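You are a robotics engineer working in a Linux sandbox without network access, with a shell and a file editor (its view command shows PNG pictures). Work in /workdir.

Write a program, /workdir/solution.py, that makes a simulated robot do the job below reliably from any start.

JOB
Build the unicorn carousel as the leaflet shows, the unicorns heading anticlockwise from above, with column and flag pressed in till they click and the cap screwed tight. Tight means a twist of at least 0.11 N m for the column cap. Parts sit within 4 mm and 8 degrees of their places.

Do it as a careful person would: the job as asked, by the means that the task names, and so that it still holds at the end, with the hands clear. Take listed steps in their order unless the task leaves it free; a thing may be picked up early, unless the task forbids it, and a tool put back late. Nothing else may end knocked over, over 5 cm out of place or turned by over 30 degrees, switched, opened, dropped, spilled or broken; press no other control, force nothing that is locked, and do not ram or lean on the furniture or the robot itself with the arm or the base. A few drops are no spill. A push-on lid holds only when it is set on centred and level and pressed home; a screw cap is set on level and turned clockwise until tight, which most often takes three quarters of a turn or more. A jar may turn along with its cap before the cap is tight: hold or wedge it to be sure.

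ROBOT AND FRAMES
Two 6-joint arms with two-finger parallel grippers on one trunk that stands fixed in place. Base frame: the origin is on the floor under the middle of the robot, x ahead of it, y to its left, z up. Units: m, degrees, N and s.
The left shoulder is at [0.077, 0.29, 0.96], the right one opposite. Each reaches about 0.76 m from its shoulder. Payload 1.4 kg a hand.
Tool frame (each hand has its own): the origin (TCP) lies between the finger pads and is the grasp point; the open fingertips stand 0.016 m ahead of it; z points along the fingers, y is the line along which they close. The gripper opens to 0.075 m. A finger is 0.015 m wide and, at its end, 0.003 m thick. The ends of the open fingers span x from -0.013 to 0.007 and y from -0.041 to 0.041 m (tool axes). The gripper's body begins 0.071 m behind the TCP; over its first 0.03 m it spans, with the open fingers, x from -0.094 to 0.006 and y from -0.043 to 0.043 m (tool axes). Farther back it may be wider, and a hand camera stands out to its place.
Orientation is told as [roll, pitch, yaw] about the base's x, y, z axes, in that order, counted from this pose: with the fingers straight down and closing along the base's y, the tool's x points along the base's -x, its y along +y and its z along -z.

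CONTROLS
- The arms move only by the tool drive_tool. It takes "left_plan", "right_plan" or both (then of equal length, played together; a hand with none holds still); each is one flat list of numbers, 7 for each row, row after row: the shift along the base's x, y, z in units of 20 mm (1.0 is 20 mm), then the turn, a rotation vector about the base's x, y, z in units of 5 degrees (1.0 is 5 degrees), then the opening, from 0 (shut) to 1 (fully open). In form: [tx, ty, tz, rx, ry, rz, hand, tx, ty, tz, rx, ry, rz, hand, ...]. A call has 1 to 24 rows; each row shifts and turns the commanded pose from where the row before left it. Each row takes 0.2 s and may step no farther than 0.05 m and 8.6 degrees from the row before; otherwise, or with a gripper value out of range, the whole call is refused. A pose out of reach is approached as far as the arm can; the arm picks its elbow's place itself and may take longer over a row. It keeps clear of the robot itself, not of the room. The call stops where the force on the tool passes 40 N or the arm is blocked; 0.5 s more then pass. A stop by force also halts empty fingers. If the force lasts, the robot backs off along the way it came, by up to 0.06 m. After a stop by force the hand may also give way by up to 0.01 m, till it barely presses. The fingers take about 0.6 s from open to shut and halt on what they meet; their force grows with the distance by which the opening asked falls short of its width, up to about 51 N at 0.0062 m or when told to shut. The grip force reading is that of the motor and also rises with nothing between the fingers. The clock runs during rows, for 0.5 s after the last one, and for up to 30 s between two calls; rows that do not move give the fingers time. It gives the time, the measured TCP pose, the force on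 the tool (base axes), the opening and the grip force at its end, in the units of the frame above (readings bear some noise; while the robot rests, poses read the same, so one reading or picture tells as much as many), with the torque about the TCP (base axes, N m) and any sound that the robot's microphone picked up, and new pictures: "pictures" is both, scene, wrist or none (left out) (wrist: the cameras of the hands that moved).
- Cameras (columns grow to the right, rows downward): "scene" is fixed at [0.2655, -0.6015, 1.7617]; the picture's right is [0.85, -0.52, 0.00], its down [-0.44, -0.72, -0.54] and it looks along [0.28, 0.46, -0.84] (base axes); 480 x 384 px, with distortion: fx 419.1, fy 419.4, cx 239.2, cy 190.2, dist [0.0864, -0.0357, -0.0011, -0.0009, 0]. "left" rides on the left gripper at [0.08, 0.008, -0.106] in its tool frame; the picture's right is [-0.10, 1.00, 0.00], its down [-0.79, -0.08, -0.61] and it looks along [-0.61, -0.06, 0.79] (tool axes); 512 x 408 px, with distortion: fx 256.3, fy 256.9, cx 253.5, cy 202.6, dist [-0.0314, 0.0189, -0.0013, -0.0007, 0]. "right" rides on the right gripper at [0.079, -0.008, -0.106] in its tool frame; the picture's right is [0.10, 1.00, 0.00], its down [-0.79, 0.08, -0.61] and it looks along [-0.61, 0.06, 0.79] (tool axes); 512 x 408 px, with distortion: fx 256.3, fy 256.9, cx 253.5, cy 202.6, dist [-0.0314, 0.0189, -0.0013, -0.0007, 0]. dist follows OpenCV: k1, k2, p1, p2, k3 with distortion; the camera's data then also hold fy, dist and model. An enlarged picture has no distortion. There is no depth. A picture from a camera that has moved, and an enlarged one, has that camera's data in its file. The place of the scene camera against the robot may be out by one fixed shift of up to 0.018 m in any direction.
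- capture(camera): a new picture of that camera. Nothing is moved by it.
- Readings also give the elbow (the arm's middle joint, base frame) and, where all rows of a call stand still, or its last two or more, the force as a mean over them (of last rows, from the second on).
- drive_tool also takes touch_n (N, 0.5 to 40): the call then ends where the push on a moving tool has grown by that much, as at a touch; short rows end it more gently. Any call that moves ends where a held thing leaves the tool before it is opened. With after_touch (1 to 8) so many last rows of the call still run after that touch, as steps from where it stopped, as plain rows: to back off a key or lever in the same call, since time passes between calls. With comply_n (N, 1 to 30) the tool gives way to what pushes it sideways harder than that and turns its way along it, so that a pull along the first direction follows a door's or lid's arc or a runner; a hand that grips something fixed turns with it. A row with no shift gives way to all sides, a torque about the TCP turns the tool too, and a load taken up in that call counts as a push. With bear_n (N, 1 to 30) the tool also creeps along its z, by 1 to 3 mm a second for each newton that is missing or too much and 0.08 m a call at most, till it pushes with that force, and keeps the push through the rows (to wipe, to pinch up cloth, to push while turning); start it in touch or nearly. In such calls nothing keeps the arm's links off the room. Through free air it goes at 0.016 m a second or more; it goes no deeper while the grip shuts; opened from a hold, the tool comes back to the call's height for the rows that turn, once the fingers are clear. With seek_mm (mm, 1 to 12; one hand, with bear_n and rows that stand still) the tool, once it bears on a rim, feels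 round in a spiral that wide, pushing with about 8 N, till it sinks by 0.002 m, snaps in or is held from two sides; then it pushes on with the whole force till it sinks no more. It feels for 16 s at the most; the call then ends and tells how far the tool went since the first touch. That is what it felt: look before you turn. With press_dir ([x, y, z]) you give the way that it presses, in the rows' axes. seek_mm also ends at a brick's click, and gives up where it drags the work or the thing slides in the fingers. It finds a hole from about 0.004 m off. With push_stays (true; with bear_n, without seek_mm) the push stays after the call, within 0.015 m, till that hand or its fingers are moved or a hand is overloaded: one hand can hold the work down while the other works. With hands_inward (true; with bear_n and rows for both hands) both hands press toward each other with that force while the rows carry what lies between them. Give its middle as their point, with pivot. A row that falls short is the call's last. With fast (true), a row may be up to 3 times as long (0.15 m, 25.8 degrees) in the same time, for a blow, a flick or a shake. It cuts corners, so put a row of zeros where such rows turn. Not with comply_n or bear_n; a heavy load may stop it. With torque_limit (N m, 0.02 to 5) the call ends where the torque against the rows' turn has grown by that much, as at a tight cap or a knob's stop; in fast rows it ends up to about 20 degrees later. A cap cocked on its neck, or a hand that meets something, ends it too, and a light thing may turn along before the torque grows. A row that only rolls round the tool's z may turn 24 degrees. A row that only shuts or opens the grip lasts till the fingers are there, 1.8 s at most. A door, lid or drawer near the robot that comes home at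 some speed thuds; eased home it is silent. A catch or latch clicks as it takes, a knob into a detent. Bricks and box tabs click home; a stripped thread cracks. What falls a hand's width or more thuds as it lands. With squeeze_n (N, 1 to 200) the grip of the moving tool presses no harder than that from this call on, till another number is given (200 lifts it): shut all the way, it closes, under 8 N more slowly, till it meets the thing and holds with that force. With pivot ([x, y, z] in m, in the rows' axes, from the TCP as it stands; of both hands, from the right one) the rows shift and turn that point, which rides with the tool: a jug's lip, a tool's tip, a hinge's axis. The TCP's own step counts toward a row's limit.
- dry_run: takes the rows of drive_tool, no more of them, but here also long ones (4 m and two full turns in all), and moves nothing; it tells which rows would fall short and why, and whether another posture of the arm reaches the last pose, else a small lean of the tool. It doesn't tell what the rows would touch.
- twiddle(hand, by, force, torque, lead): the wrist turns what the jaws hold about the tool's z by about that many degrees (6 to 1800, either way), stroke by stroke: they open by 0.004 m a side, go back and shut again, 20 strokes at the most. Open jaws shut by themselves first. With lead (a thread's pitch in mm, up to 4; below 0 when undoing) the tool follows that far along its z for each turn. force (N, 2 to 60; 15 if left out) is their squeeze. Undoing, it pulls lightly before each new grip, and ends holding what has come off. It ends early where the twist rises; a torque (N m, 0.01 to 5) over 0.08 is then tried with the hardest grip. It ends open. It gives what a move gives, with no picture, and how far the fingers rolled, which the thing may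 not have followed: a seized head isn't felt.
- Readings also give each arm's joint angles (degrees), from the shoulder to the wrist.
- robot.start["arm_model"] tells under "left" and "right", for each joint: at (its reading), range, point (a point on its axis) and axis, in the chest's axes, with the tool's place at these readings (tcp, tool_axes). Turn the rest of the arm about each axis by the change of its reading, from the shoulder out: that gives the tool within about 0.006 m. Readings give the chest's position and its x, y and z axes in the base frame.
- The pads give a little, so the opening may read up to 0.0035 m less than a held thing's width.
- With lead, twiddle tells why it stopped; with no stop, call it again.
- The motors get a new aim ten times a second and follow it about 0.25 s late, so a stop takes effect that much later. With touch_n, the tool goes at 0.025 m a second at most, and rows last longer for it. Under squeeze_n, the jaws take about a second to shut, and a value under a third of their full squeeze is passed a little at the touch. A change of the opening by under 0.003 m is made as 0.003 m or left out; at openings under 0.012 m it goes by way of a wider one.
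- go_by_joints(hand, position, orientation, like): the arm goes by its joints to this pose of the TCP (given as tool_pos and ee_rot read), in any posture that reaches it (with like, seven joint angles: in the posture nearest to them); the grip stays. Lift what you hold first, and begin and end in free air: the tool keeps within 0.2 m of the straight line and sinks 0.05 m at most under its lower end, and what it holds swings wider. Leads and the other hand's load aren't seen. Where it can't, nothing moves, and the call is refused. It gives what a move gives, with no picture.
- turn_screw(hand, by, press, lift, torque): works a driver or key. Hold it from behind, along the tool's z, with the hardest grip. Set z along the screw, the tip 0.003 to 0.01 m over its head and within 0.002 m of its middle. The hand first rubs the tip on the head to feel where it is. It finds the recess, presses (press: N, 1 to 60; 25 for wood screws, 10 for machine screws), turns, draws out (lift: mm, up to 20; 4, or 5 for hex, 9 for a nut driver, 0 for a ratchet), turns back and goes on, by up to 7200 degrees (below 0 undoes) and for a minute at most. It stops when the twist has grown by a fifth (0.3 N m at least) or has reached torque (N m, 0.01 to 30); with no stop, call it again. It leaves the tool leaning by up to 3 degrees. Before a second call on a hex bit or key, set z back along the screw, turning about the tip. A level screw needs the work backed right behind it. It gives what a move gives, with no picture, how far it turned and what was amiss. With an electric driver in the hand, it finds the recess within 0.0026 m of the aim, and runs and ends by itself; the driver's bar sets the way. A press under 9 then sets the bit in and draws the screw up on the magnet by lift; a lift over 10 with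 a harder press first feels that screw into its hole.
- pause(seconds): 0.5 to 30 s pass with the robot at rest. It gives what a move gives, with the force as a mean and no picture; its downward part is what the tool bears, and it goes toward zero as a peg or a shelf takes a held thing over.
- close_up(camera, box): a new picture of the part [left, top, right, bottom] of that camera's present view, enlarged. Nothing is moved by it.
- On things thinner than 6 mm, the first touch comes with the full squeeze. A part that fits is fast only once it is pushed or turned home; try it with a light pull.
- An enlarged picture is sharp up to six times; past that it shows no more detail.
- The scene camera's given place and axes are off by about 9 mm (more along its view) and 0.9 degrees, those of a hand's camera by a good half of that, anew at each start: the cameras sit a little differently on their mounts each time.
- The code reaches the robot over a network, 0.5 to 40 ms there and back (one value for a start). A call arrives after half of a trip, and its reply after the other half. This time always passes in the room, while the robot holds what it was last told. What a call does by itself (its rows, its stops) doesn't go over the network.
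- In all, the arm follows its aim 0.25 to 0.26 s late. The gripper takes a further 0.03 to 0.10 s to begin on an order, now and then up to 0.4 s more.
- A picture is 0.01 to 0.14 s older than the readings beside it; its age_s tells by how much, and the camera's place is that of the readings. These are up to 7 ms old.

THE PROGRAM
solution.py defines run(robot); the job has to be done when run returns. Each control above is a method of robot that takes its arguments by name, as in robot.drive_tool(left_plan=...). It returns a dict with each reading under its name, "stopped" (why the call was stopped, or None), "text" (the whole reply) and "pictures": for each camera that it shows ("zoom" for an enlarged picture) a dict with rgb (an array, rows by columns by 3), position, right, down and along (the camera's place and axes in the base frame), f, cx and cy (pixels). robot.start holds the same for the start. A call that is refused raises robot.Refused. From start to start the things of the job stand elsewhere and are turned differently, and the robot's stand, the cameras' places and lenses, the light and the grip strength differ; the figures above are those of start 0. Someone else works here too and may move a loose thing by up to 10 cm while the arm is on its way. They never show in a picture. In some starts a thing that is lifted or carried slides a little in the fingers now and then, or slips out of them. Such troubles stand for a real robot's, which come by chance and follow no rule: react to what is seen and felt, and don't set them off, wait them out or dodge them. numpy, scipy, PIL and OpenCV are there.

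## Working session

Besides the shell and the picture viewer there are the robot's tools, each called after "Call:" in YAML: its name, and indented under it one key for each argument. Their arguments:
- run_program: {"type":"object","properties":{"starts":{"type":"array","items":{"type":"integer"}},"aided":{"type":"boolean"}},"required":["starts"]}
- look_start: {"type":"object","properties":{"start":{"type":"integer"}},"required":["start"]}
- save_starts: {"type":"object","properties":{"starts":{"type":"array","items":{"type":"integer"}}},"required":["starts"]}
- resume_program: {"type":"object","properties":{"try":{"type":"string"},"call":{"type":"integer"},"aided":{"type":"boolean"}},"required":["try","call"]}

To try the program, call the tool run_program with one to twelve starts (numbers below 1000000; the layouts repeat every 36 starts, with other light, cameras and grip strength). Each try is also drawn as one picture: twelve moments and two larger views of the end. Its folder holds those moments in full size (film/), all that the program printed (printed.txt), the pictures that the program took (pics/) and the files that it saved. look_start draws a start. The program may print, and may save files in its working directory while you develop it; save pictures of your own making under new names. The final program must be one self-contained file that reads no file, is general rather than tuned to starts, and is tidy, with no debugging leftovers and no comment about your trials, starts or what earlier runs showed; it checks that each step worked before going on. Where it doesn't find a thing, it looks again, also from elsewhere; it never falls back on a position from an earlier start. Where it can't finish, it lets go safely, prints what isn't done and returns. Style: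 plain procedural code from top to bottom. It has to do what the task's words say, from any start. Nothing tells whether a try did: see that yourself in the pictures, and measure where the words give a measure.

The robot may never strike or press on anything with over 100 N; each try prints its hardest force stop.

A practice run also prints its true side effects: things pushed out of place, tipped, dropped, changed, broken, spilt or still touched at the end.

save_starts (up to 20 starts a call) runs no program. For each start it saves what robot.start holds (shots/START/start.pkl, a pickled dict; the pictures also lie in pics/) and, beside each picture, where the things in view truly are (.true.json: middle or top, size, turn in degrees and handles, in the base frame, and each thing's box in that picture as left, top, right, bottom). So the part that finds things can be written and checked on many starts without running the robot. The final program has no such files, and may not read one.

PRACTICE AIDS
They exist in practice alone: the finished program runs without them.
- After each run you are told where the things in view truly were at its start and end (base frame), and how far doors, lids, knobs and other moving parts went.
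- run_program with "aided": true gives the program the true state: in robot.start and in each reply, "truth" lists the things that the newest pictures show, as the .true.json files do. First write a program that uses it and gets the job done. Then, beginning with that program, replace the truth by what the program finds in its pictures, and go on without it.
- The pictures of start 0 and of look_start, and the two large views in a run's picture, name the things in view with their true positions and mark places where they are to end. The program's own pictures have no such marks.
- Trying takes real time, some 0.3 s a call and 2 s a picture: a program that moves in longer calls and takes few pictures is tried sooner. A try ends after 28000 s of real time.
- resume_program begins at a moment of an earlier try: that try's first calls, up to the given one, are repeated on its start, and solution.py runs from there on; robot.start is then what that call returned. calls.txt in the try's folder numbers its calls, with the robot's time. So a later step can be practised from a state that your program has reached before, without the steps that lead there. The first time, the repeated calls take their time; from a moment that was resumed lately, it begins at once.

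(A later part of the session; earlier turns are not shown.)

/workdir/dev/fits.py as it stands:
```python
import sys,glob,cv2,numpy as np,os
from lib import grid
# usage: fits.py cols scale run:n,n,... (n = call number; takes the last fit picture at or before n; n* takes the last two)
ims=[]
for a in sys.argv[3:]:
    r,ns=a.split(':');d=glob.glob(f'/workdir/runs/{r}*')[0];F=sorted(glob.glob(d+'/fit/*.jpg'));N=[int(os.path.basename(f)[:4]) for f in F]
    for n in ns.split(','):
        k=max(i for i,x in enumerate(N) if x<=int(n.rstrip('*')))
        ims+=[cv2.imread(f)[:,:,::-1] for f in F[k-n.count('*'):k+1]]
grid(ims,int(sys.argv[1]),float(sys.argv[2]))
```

Call:
resume_program:
  try: "023_start5"
  call: 277

```text
start 5: the program ran to its end; ended at 815 s after 118 calls; force stops 0; side effects: merry pole2 is still touched; picture: runs/026_start5/film.png
truly, at the start (base frame, m): carousel base middle [0.47, -0.022, 0.763], turned -72.0 degrees; bearing disc middle [0.449, -0.552, 0.745], turned 178.0 degrees; carousel deck middle [0.598, -0.414, 0.764], turned 131.0 degrees; carousel pole middle [0.427, -0.277, 0.811], turned -90.0 degrees; long straw middle [0.625, -0.027, 0.76], turned -78.0 degrees; foam unicorn middle [0.382, 0.332, 0.779], turned 175.0 degrees; carousel pole middle [0.427, -0.327, 0.811], turned -90.0 degrees; short straw middle [0.625, -0.132, 0.749], turned 160.0 degrees; foam unicorn middle [0.377, 0.282, 0.779], turned 175.0 degrees; carousel pole middle [0.427, -0.377, 0.811], turned -90.0 degrees; long straw middle [0.437, -0.454, 0.769], turned 39.0 degrees; foam unicorn middle [0.372, 0.232, 0.779], turned 175.0 degrees; carousel pole middle [0.427, -0.427, 0.811], turned -90.0 degrees; short straw middle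 [0.401, -0.173, 0.749], turned -17.0 degrees; foam unicorn middle [0.367, 0.182, 0.779], turned 175.0 degrees; striped canopy middle [0.582, 0.334, 0.774], turned -23.0 degrees
truly, at the end (base frame, m): carousel base middle [0.47, -0.022, 0.763], turned -72.0 degrees; carousel deck middle [0.47, -0.022, 0.787], turned 114.0 degrees; carousel pole middle [0.427, -0.277, 0.811], turned -90.0 degrees; long straw middle [0.625, -0.027, 0.76], turned -78.0 degrees; foam unicorn middle [0.382, 0.332, 0.779], turned 175.0 degrees; carousel pole middle [0.427, -0.327, 0.811], turned -90.0 degrees; short straw middle [0.625, -0.132, 0.749], turned 160.0 degrees; foam unicorn middle [0.377, 0.282, 0.779], turned 175.0 degrees; carousel pole middle [0.525, 0.001, 0.853], turned 40.0 degrees; long straw middle [0.437, -0.454, 0.769], turned 39.0 degrees; foam unicorn middle [0.372, 0.232, 0.779], turned 175.0 degrees; carousel pole middle [0.492, -0.071, 0.837], turned -57.0 degrees; foam unicorn middle [0.367, 0.182, 0.779], turned 175.0 degrees; striped canopy middle [0.582, 0.334, 0.774], turned -23.0 degrees; roof crown middle [0.516, -0.146, 0.752], turned -143.0 degrees; striped column middle [0.47, -0.022, 0.869], turned -142.0 degrees
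TROUBLE the pole could not be aimed
```

```bash
cd /workdir && ./lg 0 "anchors\|look" 260 | sed 's/  */ /g' | head -50
```

```text
[2|597] spin found 0.0 [175. 174. 153. 147.]
[2|597] r c0.16 al 53 z 116 op 22
[8|618] gap -2.0
[8|618] take pole right share 0.82 [-1.1 -0.3 0.5][-0.22 2.09 -0. ]
[10|622] at [-0.2 -1. -2.1][-0.06 -0.18 0.05]
[11|624] e [0.2 1. 2.1][ 0.06 0.18 -0.05] want [ 0. -0.26 0. 0. -0.29 0.53] miss [ 0. 0.07 0. -0.24 -0.2 0.28] lag [ 0.07 1.13 0.21 -0.09 -0.84 0.39]
[11|624] settled [ 1. 0.2 -0. ][ 0.58 -0.46 -0.38]
[12|626] width 5.0 17.7 [ 1.1 0.4 -0.3][ 0.68 -0.47 -0.35]
[13|629] lifted [-2.3 0.3 -1.7][ 0.38 0.33 -0.08] [ 0.15 -1.38 -0.81 0.37 0.95 -0.63] [-0.4 0.2 -3. 0.02 -0.09 -0.04]
[16|640] watch seen 1.00 0.19 across 1.00 [118.9 258.3 183.4]
[16|640] right [ 19.9 31.43 84.92 31.54 -30.29 -36.79]
[18|640] aim 0 [ -4.9 -1.1 -14.2][-0.54 0.21 0.01]
[20|644] e [-4.2 -0.8 -5.2][-0.29 0.6 -0. ] want [0. 0.59 0. 0. 0.42 1.88] miss [ 0. 0.31 -0.17 0.19 -0.03 -0.07] lag [-0.03 0.73 0.44 -0.79 0.82 0.63]
[21|646] e [0.7 0.2 1.9][-0.13 -1.26 1.56] want [ 0. -0.24 0. 0. 0. 0. ] miss [0. 0.02 0. 0. 0.07 0. ] lag [ 0.03 0.95 0.26 -0.56 -0.16 -0.05]
[22|648] e [-0.1 0.2 0.2][-0.16 -1.03 1.59] want [0. 0. 0. 0. 0. 0.05] miss [ 0. -0.05 0. -0.07 -0. 0.11] lag [ 0.04 -0.17 0.21 -0.47 -0.08 0.48]
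[23|651] e [-0.3 -0.1 -0.4][-0.25 -1.02 1.71] want [0. 0. 0. 0. 0. 0.07] miss [ 0. 0. 0. 0. 0.03 -0.07] lag [-0.03 -0.24 0.26 -0.55 -0.13 0.7 ]
[24|653] e [-0.3 -0. -0.4][-0.23 -1.01 1.72] want [0. 0. 0. 0. 0. 0.12] miss [ 0. 0. 0. 0. -0. -0.03] lag [-0.01 -0.23 0.27 -0.54 -0.09 0.65]
[25|655] e [-0.2 -0.1 -0.4][-0.25 -1.06 1.79] want [0. 0. 0. 0. 0. 0.03] miss [ 0. 0. -0.05 -0.02 -0. 0.3 ] lag [-0.06 -0.26 0.32 -0.52 -0.09 0.34]
[26|657] e [ 0.1 -0.5 -0.7][-0.36 -1.21 2.03] want [ 0. 0.14 0. 0. 0. -0.28] miss [ 0. 0.01 -0.09 0.03 0. -0.26] lag [ 0.07 0.9 0.36 -0.62 -0.1 -0.42]
[27|659] e [-1. -0. 0.][-0.18 -0.95 1.63] want [0. 0. 0. 0. 0. 0.41] miss [ 0. -0. 0. -0.04 0.01 0.07] lag [ 0.03 -0.27 0.22 -0.5 -0.11 0.48]
[27|659] settled [-0.3 -0.5 -0. ][-0.32 -1.2 1.98]
[29|659] aim 1 [ 0.8 -0.5 0.3][-0.42 -1.26 0.01]
[30|662] e [ 0.8 -0.5 0.3][-0.42 -1.26 0.01] want [ 0. 0. 0. 0. 0. -0.48] miss [ 0. 0. 0. 0. 0. -0.14] lag [ 0.06 -0.29 0.26 -0.55 -0.07 -0.43]
[31|664] e [-0.4 -0. 0.3][-0.25 -0.88 -0.44] want [0. 0. 0. 0. 0. 0.13] miss [ 0. -0. 0. -0. 0. 0.05] lag [-0.07 -0.29 0.26 -0.56 -0.05 0.49]
[31|664] settled [-0. -0.2 0.3][-0.3 -1. -0.31]
[33|664] aim 2 [-0.2 -0.1 0.1][-0.21 -1.03 0.01]
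[34|667] plunge -1.4 [ 0. 0.55 -0.08 0.09 0. 0.09] [-2.2 -1.4 1. -0.06 0.03 0.03]
[35|669] lower 1 5.2 [4.8 1.1 5.2][ 0.26 -0.85 -0.09] [6.8 1.4 2.2 0.01 0.12 0.02]
[37|669] height 12.871611187961207
[38|672] lower 1 2.2 [5. 0.7 2.1][ 0.16 -0.75 -0.29] [-2. 0.8 3.2 -0.08 -0.01 -0.03]
[40|672] height 3.932136653519658
[41|674] lower 1 3.2 [5.3 0.9 3.1][ 0.36 -0.69 -0.03] [5.2 2.2 0.8 0.04 0.01 0.06]
[43|674] height 3.597936406830482
[44|677] lower 1 2.5 [6.5 1.4 2.5][ 0.32 -0.94 -0.01] [3.6 0. 3.5 0.02 0.1 0.07]
[46|677] height 1.619026019563985
[47|680] lower 0 1.4 [5.4 0.6 1.3][ 0.04 -0.69 -0.32] [ 7.7 2. -0.1 -0.16 0.01 0.01]
[51|684] height 0.959770216263367 [ 3.4 2.6 -2.1][ 3.25 -1.92 11.4 ]
[51|684] saved w_pole0
[51|684] r c0.24 al 57 z 114 op 22
[57|700] gap -1.0
[57|700] take pole right share 0.83 [-0.1 0.9 0.6][ 3.58 0.24 -0. ]
[59|704] at [-1.3 1.1 -1.5][0.13 0.05 0.19]
[60|706] e [ 1.3 -1.1 1.5][-0.13 -0.05 -0.19] want [ 0. 0. 0. -0.49 0.37 -0.15] miss [-0.02 0. 0. -0.13 -0.26 0.15] lag [ 0.08 -0.42 0.15 0.56 1.1 -0.73]
[60|706] settled [0.7 0.7 0.1][ 0.06 -0.57 0.1 ]
[61|709] width 5.0 17.8 [-0.6 -0. -0.5][-0.28 -0.12 0.17]
[62|711] lifted [-0.7 0.4 2.3][-0.28 -0.01 0.17] [-0.08 -1.18 -0.6 0.14 -0.07 0.19] [-0.9 -0.6 -3.4 -0.02 -0.05 0.06]
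[65|724] watch seen 1.00 0.44 across 0.99 [-73.9 201.1 132.3]
[65|724] right [ 20.89 53. 52.19 48.23 -49.69 -54.69]
[67|724] aim 0 [ 0.3 9.1 -10.9][-1.06 -0.55 0.01]
[69|728] e [-1.2 1.5 -1.1][0.09 0.03 0.1 ] want [ 0. 0.19 0. 0. -0.48 -0.18] miss [ 0. 0.2 -0.15 0.09 0.48 -0.25] lag [-0.04 0.87 0.26 -0.62 -1.27 -0.39]
```

```bash
cd /workdir && ./lg 0 "    e " 260 | sed 's/  */ /g' | sed -n 18,48p; ./py fits.py 2 1 026:33*,37*,51*
```

```text
[29|659] aim 1 [ 0.8 -0.5 0.3][-0.42 -1.26 0.01]
[31|664] settled [-0. -0.2 0.3][-0.3 -1. -0.31]
[33|664] look pole [0.95 0.95] [73 65] [-0.1 -0.1 -0.1][-0.05 0.05 0. ]
[33|664] anchors 0.82 0.90 [247 244] base [-0.3 -0.1 -0.3][ 0.01 0.01 -0. ] cam [ 0.5 0.2 -2.9][-0.19 0.31 -0.08]
[33|664] aim 2 [-0.2 -0.1 0.1][-0.21 -1.03 0.01]
[34|667] plunge -1.4 [ 0. 0.55 -0.08 0.09 0. 0.09] [-2.2 -1.4 1. -0.06 0.03 0.03]
[35|669] lower 1 5.2 [4.8 1.1 5.2][ 0.26 -0.85 -0.09] [6.8 1.4 2.2 0.01 0.12 0.02]
[37|669] look pole [0.96 0.97] [71 64] [-0.1 0.1 -0.1][-0.3 0.18 -0. ]
[37|669] anchors 0.82 0.79 [245 244] base [-1.1 0.3 0.3][ 0.61 0.3 -0. ] cam [ 0.3 -0. -4.3][-0.34 0.37 -0.16]
[37|669] height 12.871611187961207
[38|672] lower 1 2.2 [5. 0.7 2.1][ 0.16 -0.75 -0.29] [-2. 0.8 3.2 -0.08 -0.01 -0.03]
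[40|672] look pole [0.97 0.96] [71 56] [ 0.5 -0. 0. ][-0.47 -0.07 -0. ]
[40|672] anchors 0.77 0.79 [254 242] base [ 1.1 -0.3 0.1][-0.31 -0.21 -0. ] cam [ 0.7 -0.5 -3.8][-0.33 0.35 -0.14]
[40|672] height 3.932136653519658
[41|674] lower 1 3.2 [5.3 0.9 3.1][ 0.36 -0.69 -0.03] [5.2 2.2 0.8 0.04 0.01 0.06]
[43|674] look pole [0.97 1. ] [69 56] [-0.2 0.1 -0. ][-0.08 0.16 0. ]
[43|674] anchors 0.77 0.81 [253 242] base [-0.1 0.1 -0.6][-0.02 -0.06 0. ] cam [ 0.6 -0.7 -3.8][-0.27 0.29 -0.16]
[43|674] height 3.597936406830482
[44|677] lower 1 2.5 [6.5 1.4 2.5][ 0.32 -0.94 -0.01] [3.6 0. 3.5 0.02 0.1 0.07]
[46|677] look pole [0.97 0.95] [69 56] [-0.3 0.1 0. ][-0. 0.18 0. ]
[46|677] anchors 0.79 0.80 [250 250] base [-0.5 0.7 1.4][1.07 0.18 0. ] cam [ 0.7 0.2 -5.1][-0.51 0.37 -0.16]
[46|677] height 1.619026019563985
[47|680] lower 0 1.4 [5.4 0.6 1.3][ 0.04 -0.69 -0.32] [ 7.7 2. -0.1 -0.16 0.01 0.01]
[51|684] look pole [0.64 0.3 ] [75 61] [-0.3 0.8 1.3][-1.05 -2.01 -0.14]
[51|684] anchors 0.75 0.38 [227 216] base [ 0.8 -2.2 -1.1][-1.35 -0.28 0. ] cam [-0.5 3.9 0.5][-0.8 -1.06 -0.54]
[51|684] height 0.959770216263367 [ 3.4 2.6 -2.1][ 3.25 -1.92 11.4 ]
[51|684] saved w_pole0
[51|684] r c0.24 al 57 z 114 op 22
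[57|700] gap -1.0
[57|700] take pole right share 0.83 [-0.1 0.9 0.6][ 3.58 0.24 -0. ]
[59|704] at [-1.3 1.1 -1.5][0.13 0.05 0.19]
```

View /tmp/a.png

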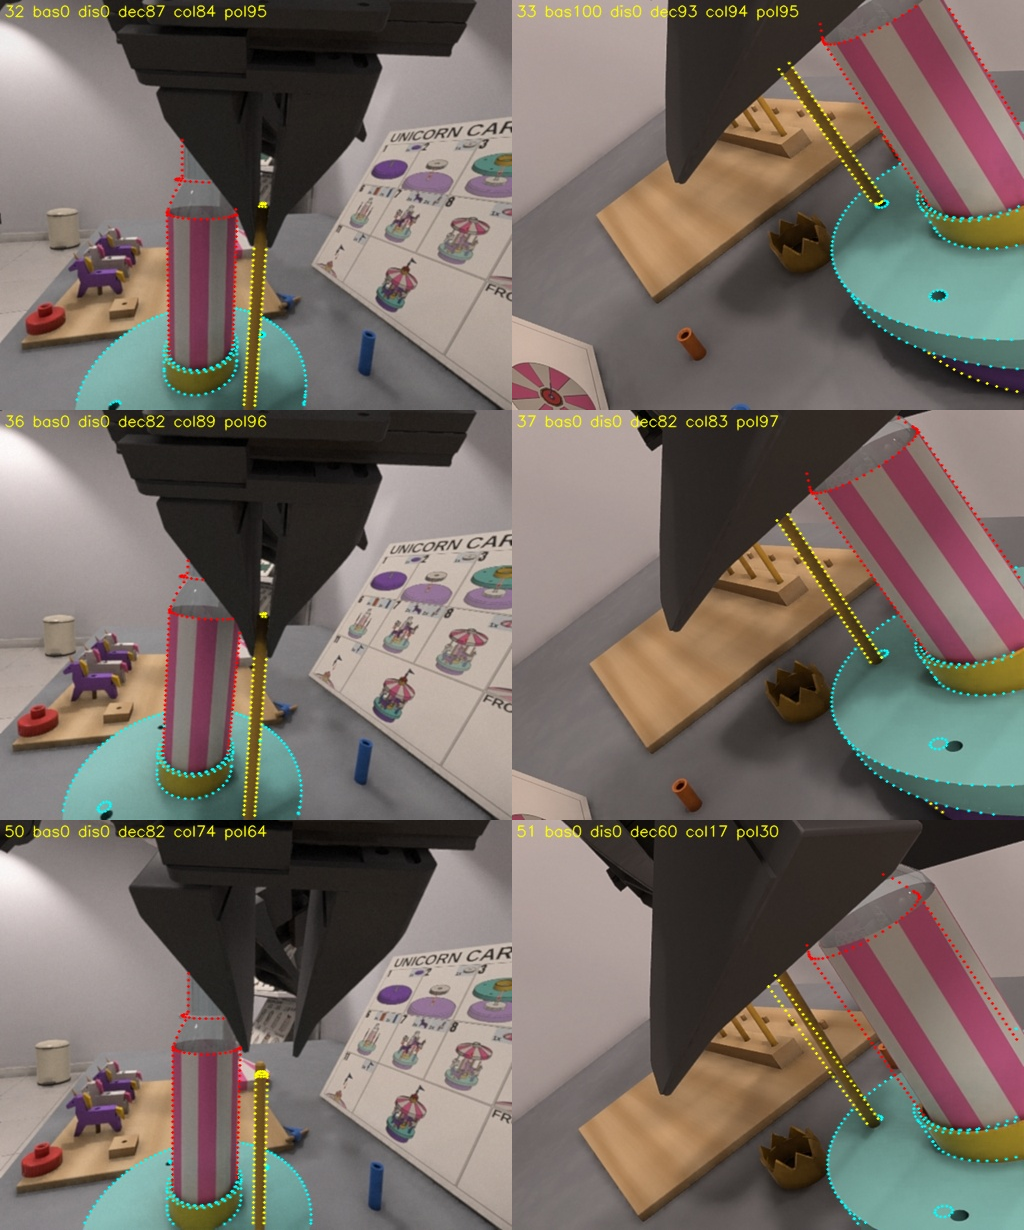

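```bash
cd /workdir && ./lg 0 "look" 260 | sed 's/  */ /g' | tail -52 | cut -c1-215
```

```text
[71|733] e [-1. 1.7 1.8][ 0.2 -0.16 0.04] want [ 0. 0. 0. 0. -0.49 -0.1 ] miss [ 0. -0.19 0.31 -0.19 0.19 0.34] lag [-0.09 0.03 -0.28 -0.28 -1.41 -1.02]
[72|735] e [0.5 0.7 1.1][-0.07 -0.39 0.03] want [ 0. -0.2 0. 0. 0. 0. ] miss [ 0. 0.17 0.06 -0.12 -0. 0.06] lag [-0.05 0.89 -0.03 -0.35 -0.21 -0.39]
[73|737] e [0.3 0.6 1.1][-0.1 -0.37 0.07] want [ 0. -0.15 0. 0. 0. 0. ] miss [ 0. 0.32 -0.39 0. -0. 0.02] lag [-0.09 0.61 0.49 -0.47 -0.21 -0.36]
[74|739] e [-1.2 -0.1 0.4][-0.18 -0.19 0.08] want [0. 0. 0. 0. 0. 0.48] miss [ 0. 0. -0.05 -0.02 -0. -0.28] lag [-0.02 -0.39 0.15 -0.44 -0.22 0.53]
[75|741] e [-1.1 -0.3 0.1][-0.21 -0.28 0.19] want [0. 0. 0. 0. 0. 0.43] miss [ 0. 0.01 -0.07 0. -0. -0.18] lag [-0.02 -0.41 0.18 -0.48 -0.24 0.57]
[76|743] e [-0.8 -0.4 -0.2][-0.24 -0.41 0.34] want [0. 0. 0. 0. 0. 0.33] miss [ 0. 0. -0.02 -0. 0. -0.25] lag [ 0.01 -0.41 0.12 -0.47 -0.22 0.74]
[76|743] settled [-0.7 -0.5 -0.3][-0.25 -0.46 0.38]
[78|743] anchors 0.66 0.90 [212 200] base [-0. -0.1 0. ][-0.02 -0.06 -0.01] cam [-0.2 0.3 -0.4][-0.21 0.21 -0.05]
[78|743] aim 1 [-0.7 -0.8 -0.1][-0.66 -0.67 0.01]
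[79|746] e [-0.7 -0.8 -0.1][-0.66 -0.67 0.01] want [0. 0. 0. 0. 0.22 0.53] miss [ 0. 0.01 -0.08 -0. -0.1 -0.04] lag [-0.06 -0.42 0.19 -0.46 0.82 0.64]
[80|748] e [-0.3 -0.6 -0.3][-0.6 -0.96 0.36] want [0. 0. 0. 0. 0. 0.09] miss [ 0. -0. -0.08 -0.1 -0. 0.11] lag [-0.05 -0.31 0.18 -0.36 -0.33 0.52]
[81|750] e [-0.7 -1. -0.9][-0.67 -0.95 0.48] want [0. 0. 0. 0. 0.28 0.56] miss [ 0. 0. -0.22 0.04 0.04 0.12] lag [-0.06 -0.41 0.33 -0.56 0.73 0.46]
[82|753] e [-0.9 -0.3 -1.7][-0.49 -1.21 1.04] want [0. 0.19 0. 0. 0. 0.13] miss [ 0. -0.19 -0. 0. 0. 0.08] lag [-0.1 0.96 0.11 -0.52 -0.32 0.44]
[83|755] e [-0.4 -0.3 -1.7][-0.5 -1.37 1.17] want [0. 0.16 0. 0. 0. 0. ] miss [ 0. -0.16 0. -0.01 -0. 0.01] lag [-0.06 1.04 0.07 -0.46 -0.33 -0.18]
[84|757] e [-0.4 -0.3 -1.7][-0.5 -1.37 1.17] want [0. 0.16 0. 0. 0. 0. ] miss [ 0. -0.32 0.13 -0.29 -0. 0.03] lag [-0.08 1.36 -0.1 -0.17 -0.34 -0.21]
[85|759] e [-1.5 -0.9 -2.8][-0.63 -1.11 1.19] want [0. 0.37 0. 0. 0. 0.2 ] miss [ 0. 0.43 -0.35 0.18 0. -0.02] lag [-0.06 0.72 0.45 -0.7 -0.33 0.5 ]
[86|761] e [ 0.1 -0.3 3. ][-0.38 -1.83 1.31] want [ 0. -0.21 0. 0. 0. 0.16] miss [ 0. 0.14 0.25 -0.3 -0. -0.03] lag [-0.05 0.88 -0.21 -0.17 -0.33 0.52]
[86|761] settled [-0. -0.5 3.3][-0.43 -1.81 1.38]
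[88|761] anchors 0.79 0.90 [224 197] base [-0.8 0.7 -0.8][ 0.08 0.06 -0. ] cam [-0.6 -0. -0.6][ 0.01 0.35 -0.1 ]
[88|761] aim 2 [-0.7 -0.4 3.4][-0.37 -1.61 0. ]
[89|764] e [-0.7 -0.4 3.4][-0.37 -1.61 0. ] want [ 0. -0.39 0. 0. 0.27 0.96] miss [ 0. 0.39 -0.24 0.1 0.03 0.37] lag [-0.05 0.53 0.35 -0.63 0.72 0.14]
[90|766] e [1. 0.2 2.6][-0.22 -2.43 0.95] want [ 0. -0.25 0. 0. 0. -0.19] miss [ 0. 0.25 0.02 -0.03 -0. -0.04] lag [-0.08 0.55 0.02 -0.44 -0.35 -0.72]
[91|768] e [0.5 0.2 2.6][-0.21 -2.25 0.82] want [ 0. -0.23 0. 0. 0. 0. ] miss [ 0. -0.11 -0.01 0. -0. 0. ] lag [-0.05 0.83 0.11 -0.48 -0.36 -0.18]
[92|770] e [-0.5 -0.2 -0.6][-0.35 -1.93 0.81] want [0. 0. 0. 0. 0. 0.15] miss [ 0. 0. -0.22 0.04 -0. -0.09] lag [-0.07 -0.41 0.33 -0.56 -0.36 0.41]
[93|773] e [-1.2 -0.7 -1.9][-0.43 -1.81 0.84] want [0. 0.26 0. 0. 0. 0.19] miss [ 0. -0.27 0.05 -0. 0. 0.04] lag [-0.09 1.05 -0.02 -0.46 -0.34 0.33]
[94|775] e [-0.4 -0.6 -1.6][-0.41 -2.05 0.98] want [0. 0.18 0. 0. 0. 0. ] miss [ 0. -0.21 0.12 -0.08 -0. 0. ] lag [-0.02 1.19 -0.08 -0.38 -0.34 -0.24]
[95|777] e [-0.3 -0.5 -1.3][-0.41 -2.05 0.98] want [ 0. 0.19 0. 0. 0. -0.11] miss [ 0. -0.19 -0.11 -0.09 -0. 0.11] lag [-0.02 1.24 0.22 -0.37 -0.36 -0.93]
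[96|779] e [-1.4 -1. -2.1][-0.49 -1.86 0.98] want [ 0. 0. 0.42 0. 0. -0.36] miss [ 0. -0.12 -0. -0.23 0. -0.14] lag [-0.06 0.07 0.83 -0.24 -0.37 -0.69]
[96|779] settled [-1.9 -0.6 -1.1][-0.45 -1.53 0.68]
[98|779] anchors 0.82 0.91 [212 203] base [-0.9 0. 0.2][-0.01 0.01 -0. ] cam [-1.6 0. -0.4][-0.06 0.43 -0.09]
[98|779] aim 3 [-2.8 -0.7 -2.2][-0.51 -1.45 0.01]
[99|782] e [-2.8 -0.7 -2.2][-0.51 -1.45 0.01] want [0. 0.32 0. 0. 0. 0.78] miss [ 0. -0.25 -0.16 0.01 0. 0.1 ] lag [-0.12 1.38 0.27 -0.54 -0.35 0.24]
[100|784] e [-1.3 -1.1 -2.6][-0.58 -2.08 0.54] want [ 0. 0. 0.47 0. 0. -0.51] miss [ 0. -0.08 0.19 -0.09 0. 0.08] lag [-0.06 0.12 0.64 -0.37 -0.34 -0.86]
[101|786] e [0.4 0.2 0.4][-0.37 -2.19 0.29] want [ 0. 0. 0. 0. 0. -0.21] miss [-0.01 0.02 -0.15 0.01 -0. -0.24] lag [ 0.02 -0.08 0.19 -0.53 -0.32 -0.58]
[102|788] e [-1.4 0. -0.3][-0.4 -1.71 0.02] want [0. 0. 0. 0. 0. 0.54] miss [ 0. 0.04 -0.08 0.02 -0. -0.1 ] lag [-0. -0.1 0.12 -0.55 -0.34 0.42]
[103|790] e [-0.6 -0.1 -0.4][-0.43 -2.03 0.28] want [0. 0. 0. 0. 0. 0.19] miss [ 0. 0.04 -0.04 0. -0. -0.16] lag [-0.06 -0.1 0.08 -0.47 -0.36 0.54]
[104|793] e [-0.6 -0.2 -0.3][-0.43 -2.06 0.3 ] want [0. 0. 0. 0. 0. 0.21] miss [ 0. -0. 0. 0. -0. -0.] lag [-0.09 -0.05 0.03 -0.47 -0.36 0.46]
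[105|795] e [-0.1 -0.2 -0.3][-0.43 -2.22 0.43] want [0. 0. 0. 0. 0. 0.] miss [ 0. 0.02 -0.06 0. 0. -0.05] lag [-0.01 -0.08 0.1 -0.49 -0.32 0.64]
[106|797] e [-0.5 -0.3 -0.5][-0.45 -2.14 0.39] want [0. 0. 0. 0. 0. 0.16] miss [ 0. 0.02 -0.05 0. -0. -0.08] lag [-0.01 -0.08 0.08 -0.48 -0.31 0.63]
[106|797] settled [-0.5 -0.4 -0.5][-0.46 -2.18 0.44]
[108|797] anchors 0.79 0.91 [216 203] base [1.5 0.1 0.3][ 0.02 -0.04 0. ] cam [-0.5 0. 0.2][ 0.03 0.26 -0.08]
[108|797] aim 4 [ 1. -0.9 -0.7][-0.67 -2.48 -0.01]
[109|800] e [ 1. -0.9 -0.7][-0.67 -2.48 -0.01] want [ 0. 0. 0. 0. 0.24 -0.22] miss [ 0. 0.01 -0.12 0.03 0.22 0.14] lag [-0.06 -0.07 0.15 -0.56 0.51 -0.73]
[110|802] e [-0.7 0.6 -0.6][-0.33 -2.18 0.17] want [0. 0. 0. 0. 0. 0.29] miss [ 0. -0. 0. -0. 0. 0.16] lag [-0.05 -0.04 -0.02 -0.51 -0.36 0.4 ]
[111|804] e [ 0.3 0.5 -0.6][-0.35 -2.53 0.45] want [ 0. 0. 0. 0. 0. -0.16] miss [ 0. 0. 0. 0. -0. -0.18] lag [-0.03 -0.04 -0. -0.48 -0.34 -0.52]
[112|806] e [-0.5 0.5 -0.6][-0.34 -2.27 0.24] want [0. 0. 0. 0. 0. 0.17] miss [ 0. -0. 0. 0. -0. 0.07] lag [-0.03 -0.02 -0.01 -0.48 -0.4 0.45]
[113|808] e [ 0.1 0.5 -0.6][-0.35 -2.46 0.39] want [ 0. 0. 0. 0. 0. -0.07] miss [ 0. 0.11 -0.27 0.03 -0. -0.1 ] lag [-0. -0.17 0.3 -0.56 -0.36 -0.52]
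[114|810] e [-1.2 0.1 -1.1][-0.39 -2.21 0.28] want [0. 0. 0. 0. 0. 0.47] miss [ 0. -0.07 0.13 -0.01 -0. 0.01] lag [-0.04 0.1 -0.17 -0.45 -0.35 0.49]
[115|812] e [ 0.4 0.3 -1. ][-0.39 -2.64 0.58] want [ 0. 0. 0. 0. 0. -0.19] miss [ 0. 0. -0. 0. 0. 0.37] lag [ 0.01 -0. 0.04 -0.5 -0.32 -1.08]
[116|815] e [ 0.8 0.2 -1. ][-0.39 -2.78 0.69] want [ 0. 0. 0. 0. 0. -0.37] miss [ 0. -0.07 0.12 -0.08 -0. -0.2 ] lag [-0.05 0.1 -0.16 -0.38 -0.38 -0.62]
[116|815] settled [-0.5 0.3 -1. ][-0.38 -2.31 0.34]
[118|815] anchors 0.80 0.91 [214 202] base [-0.7 -0.1 -0.1][-0.02 0.02 -0. ] cam [-1.1 -0.1 -0.3][-0.05 0.31 -0.06]
```

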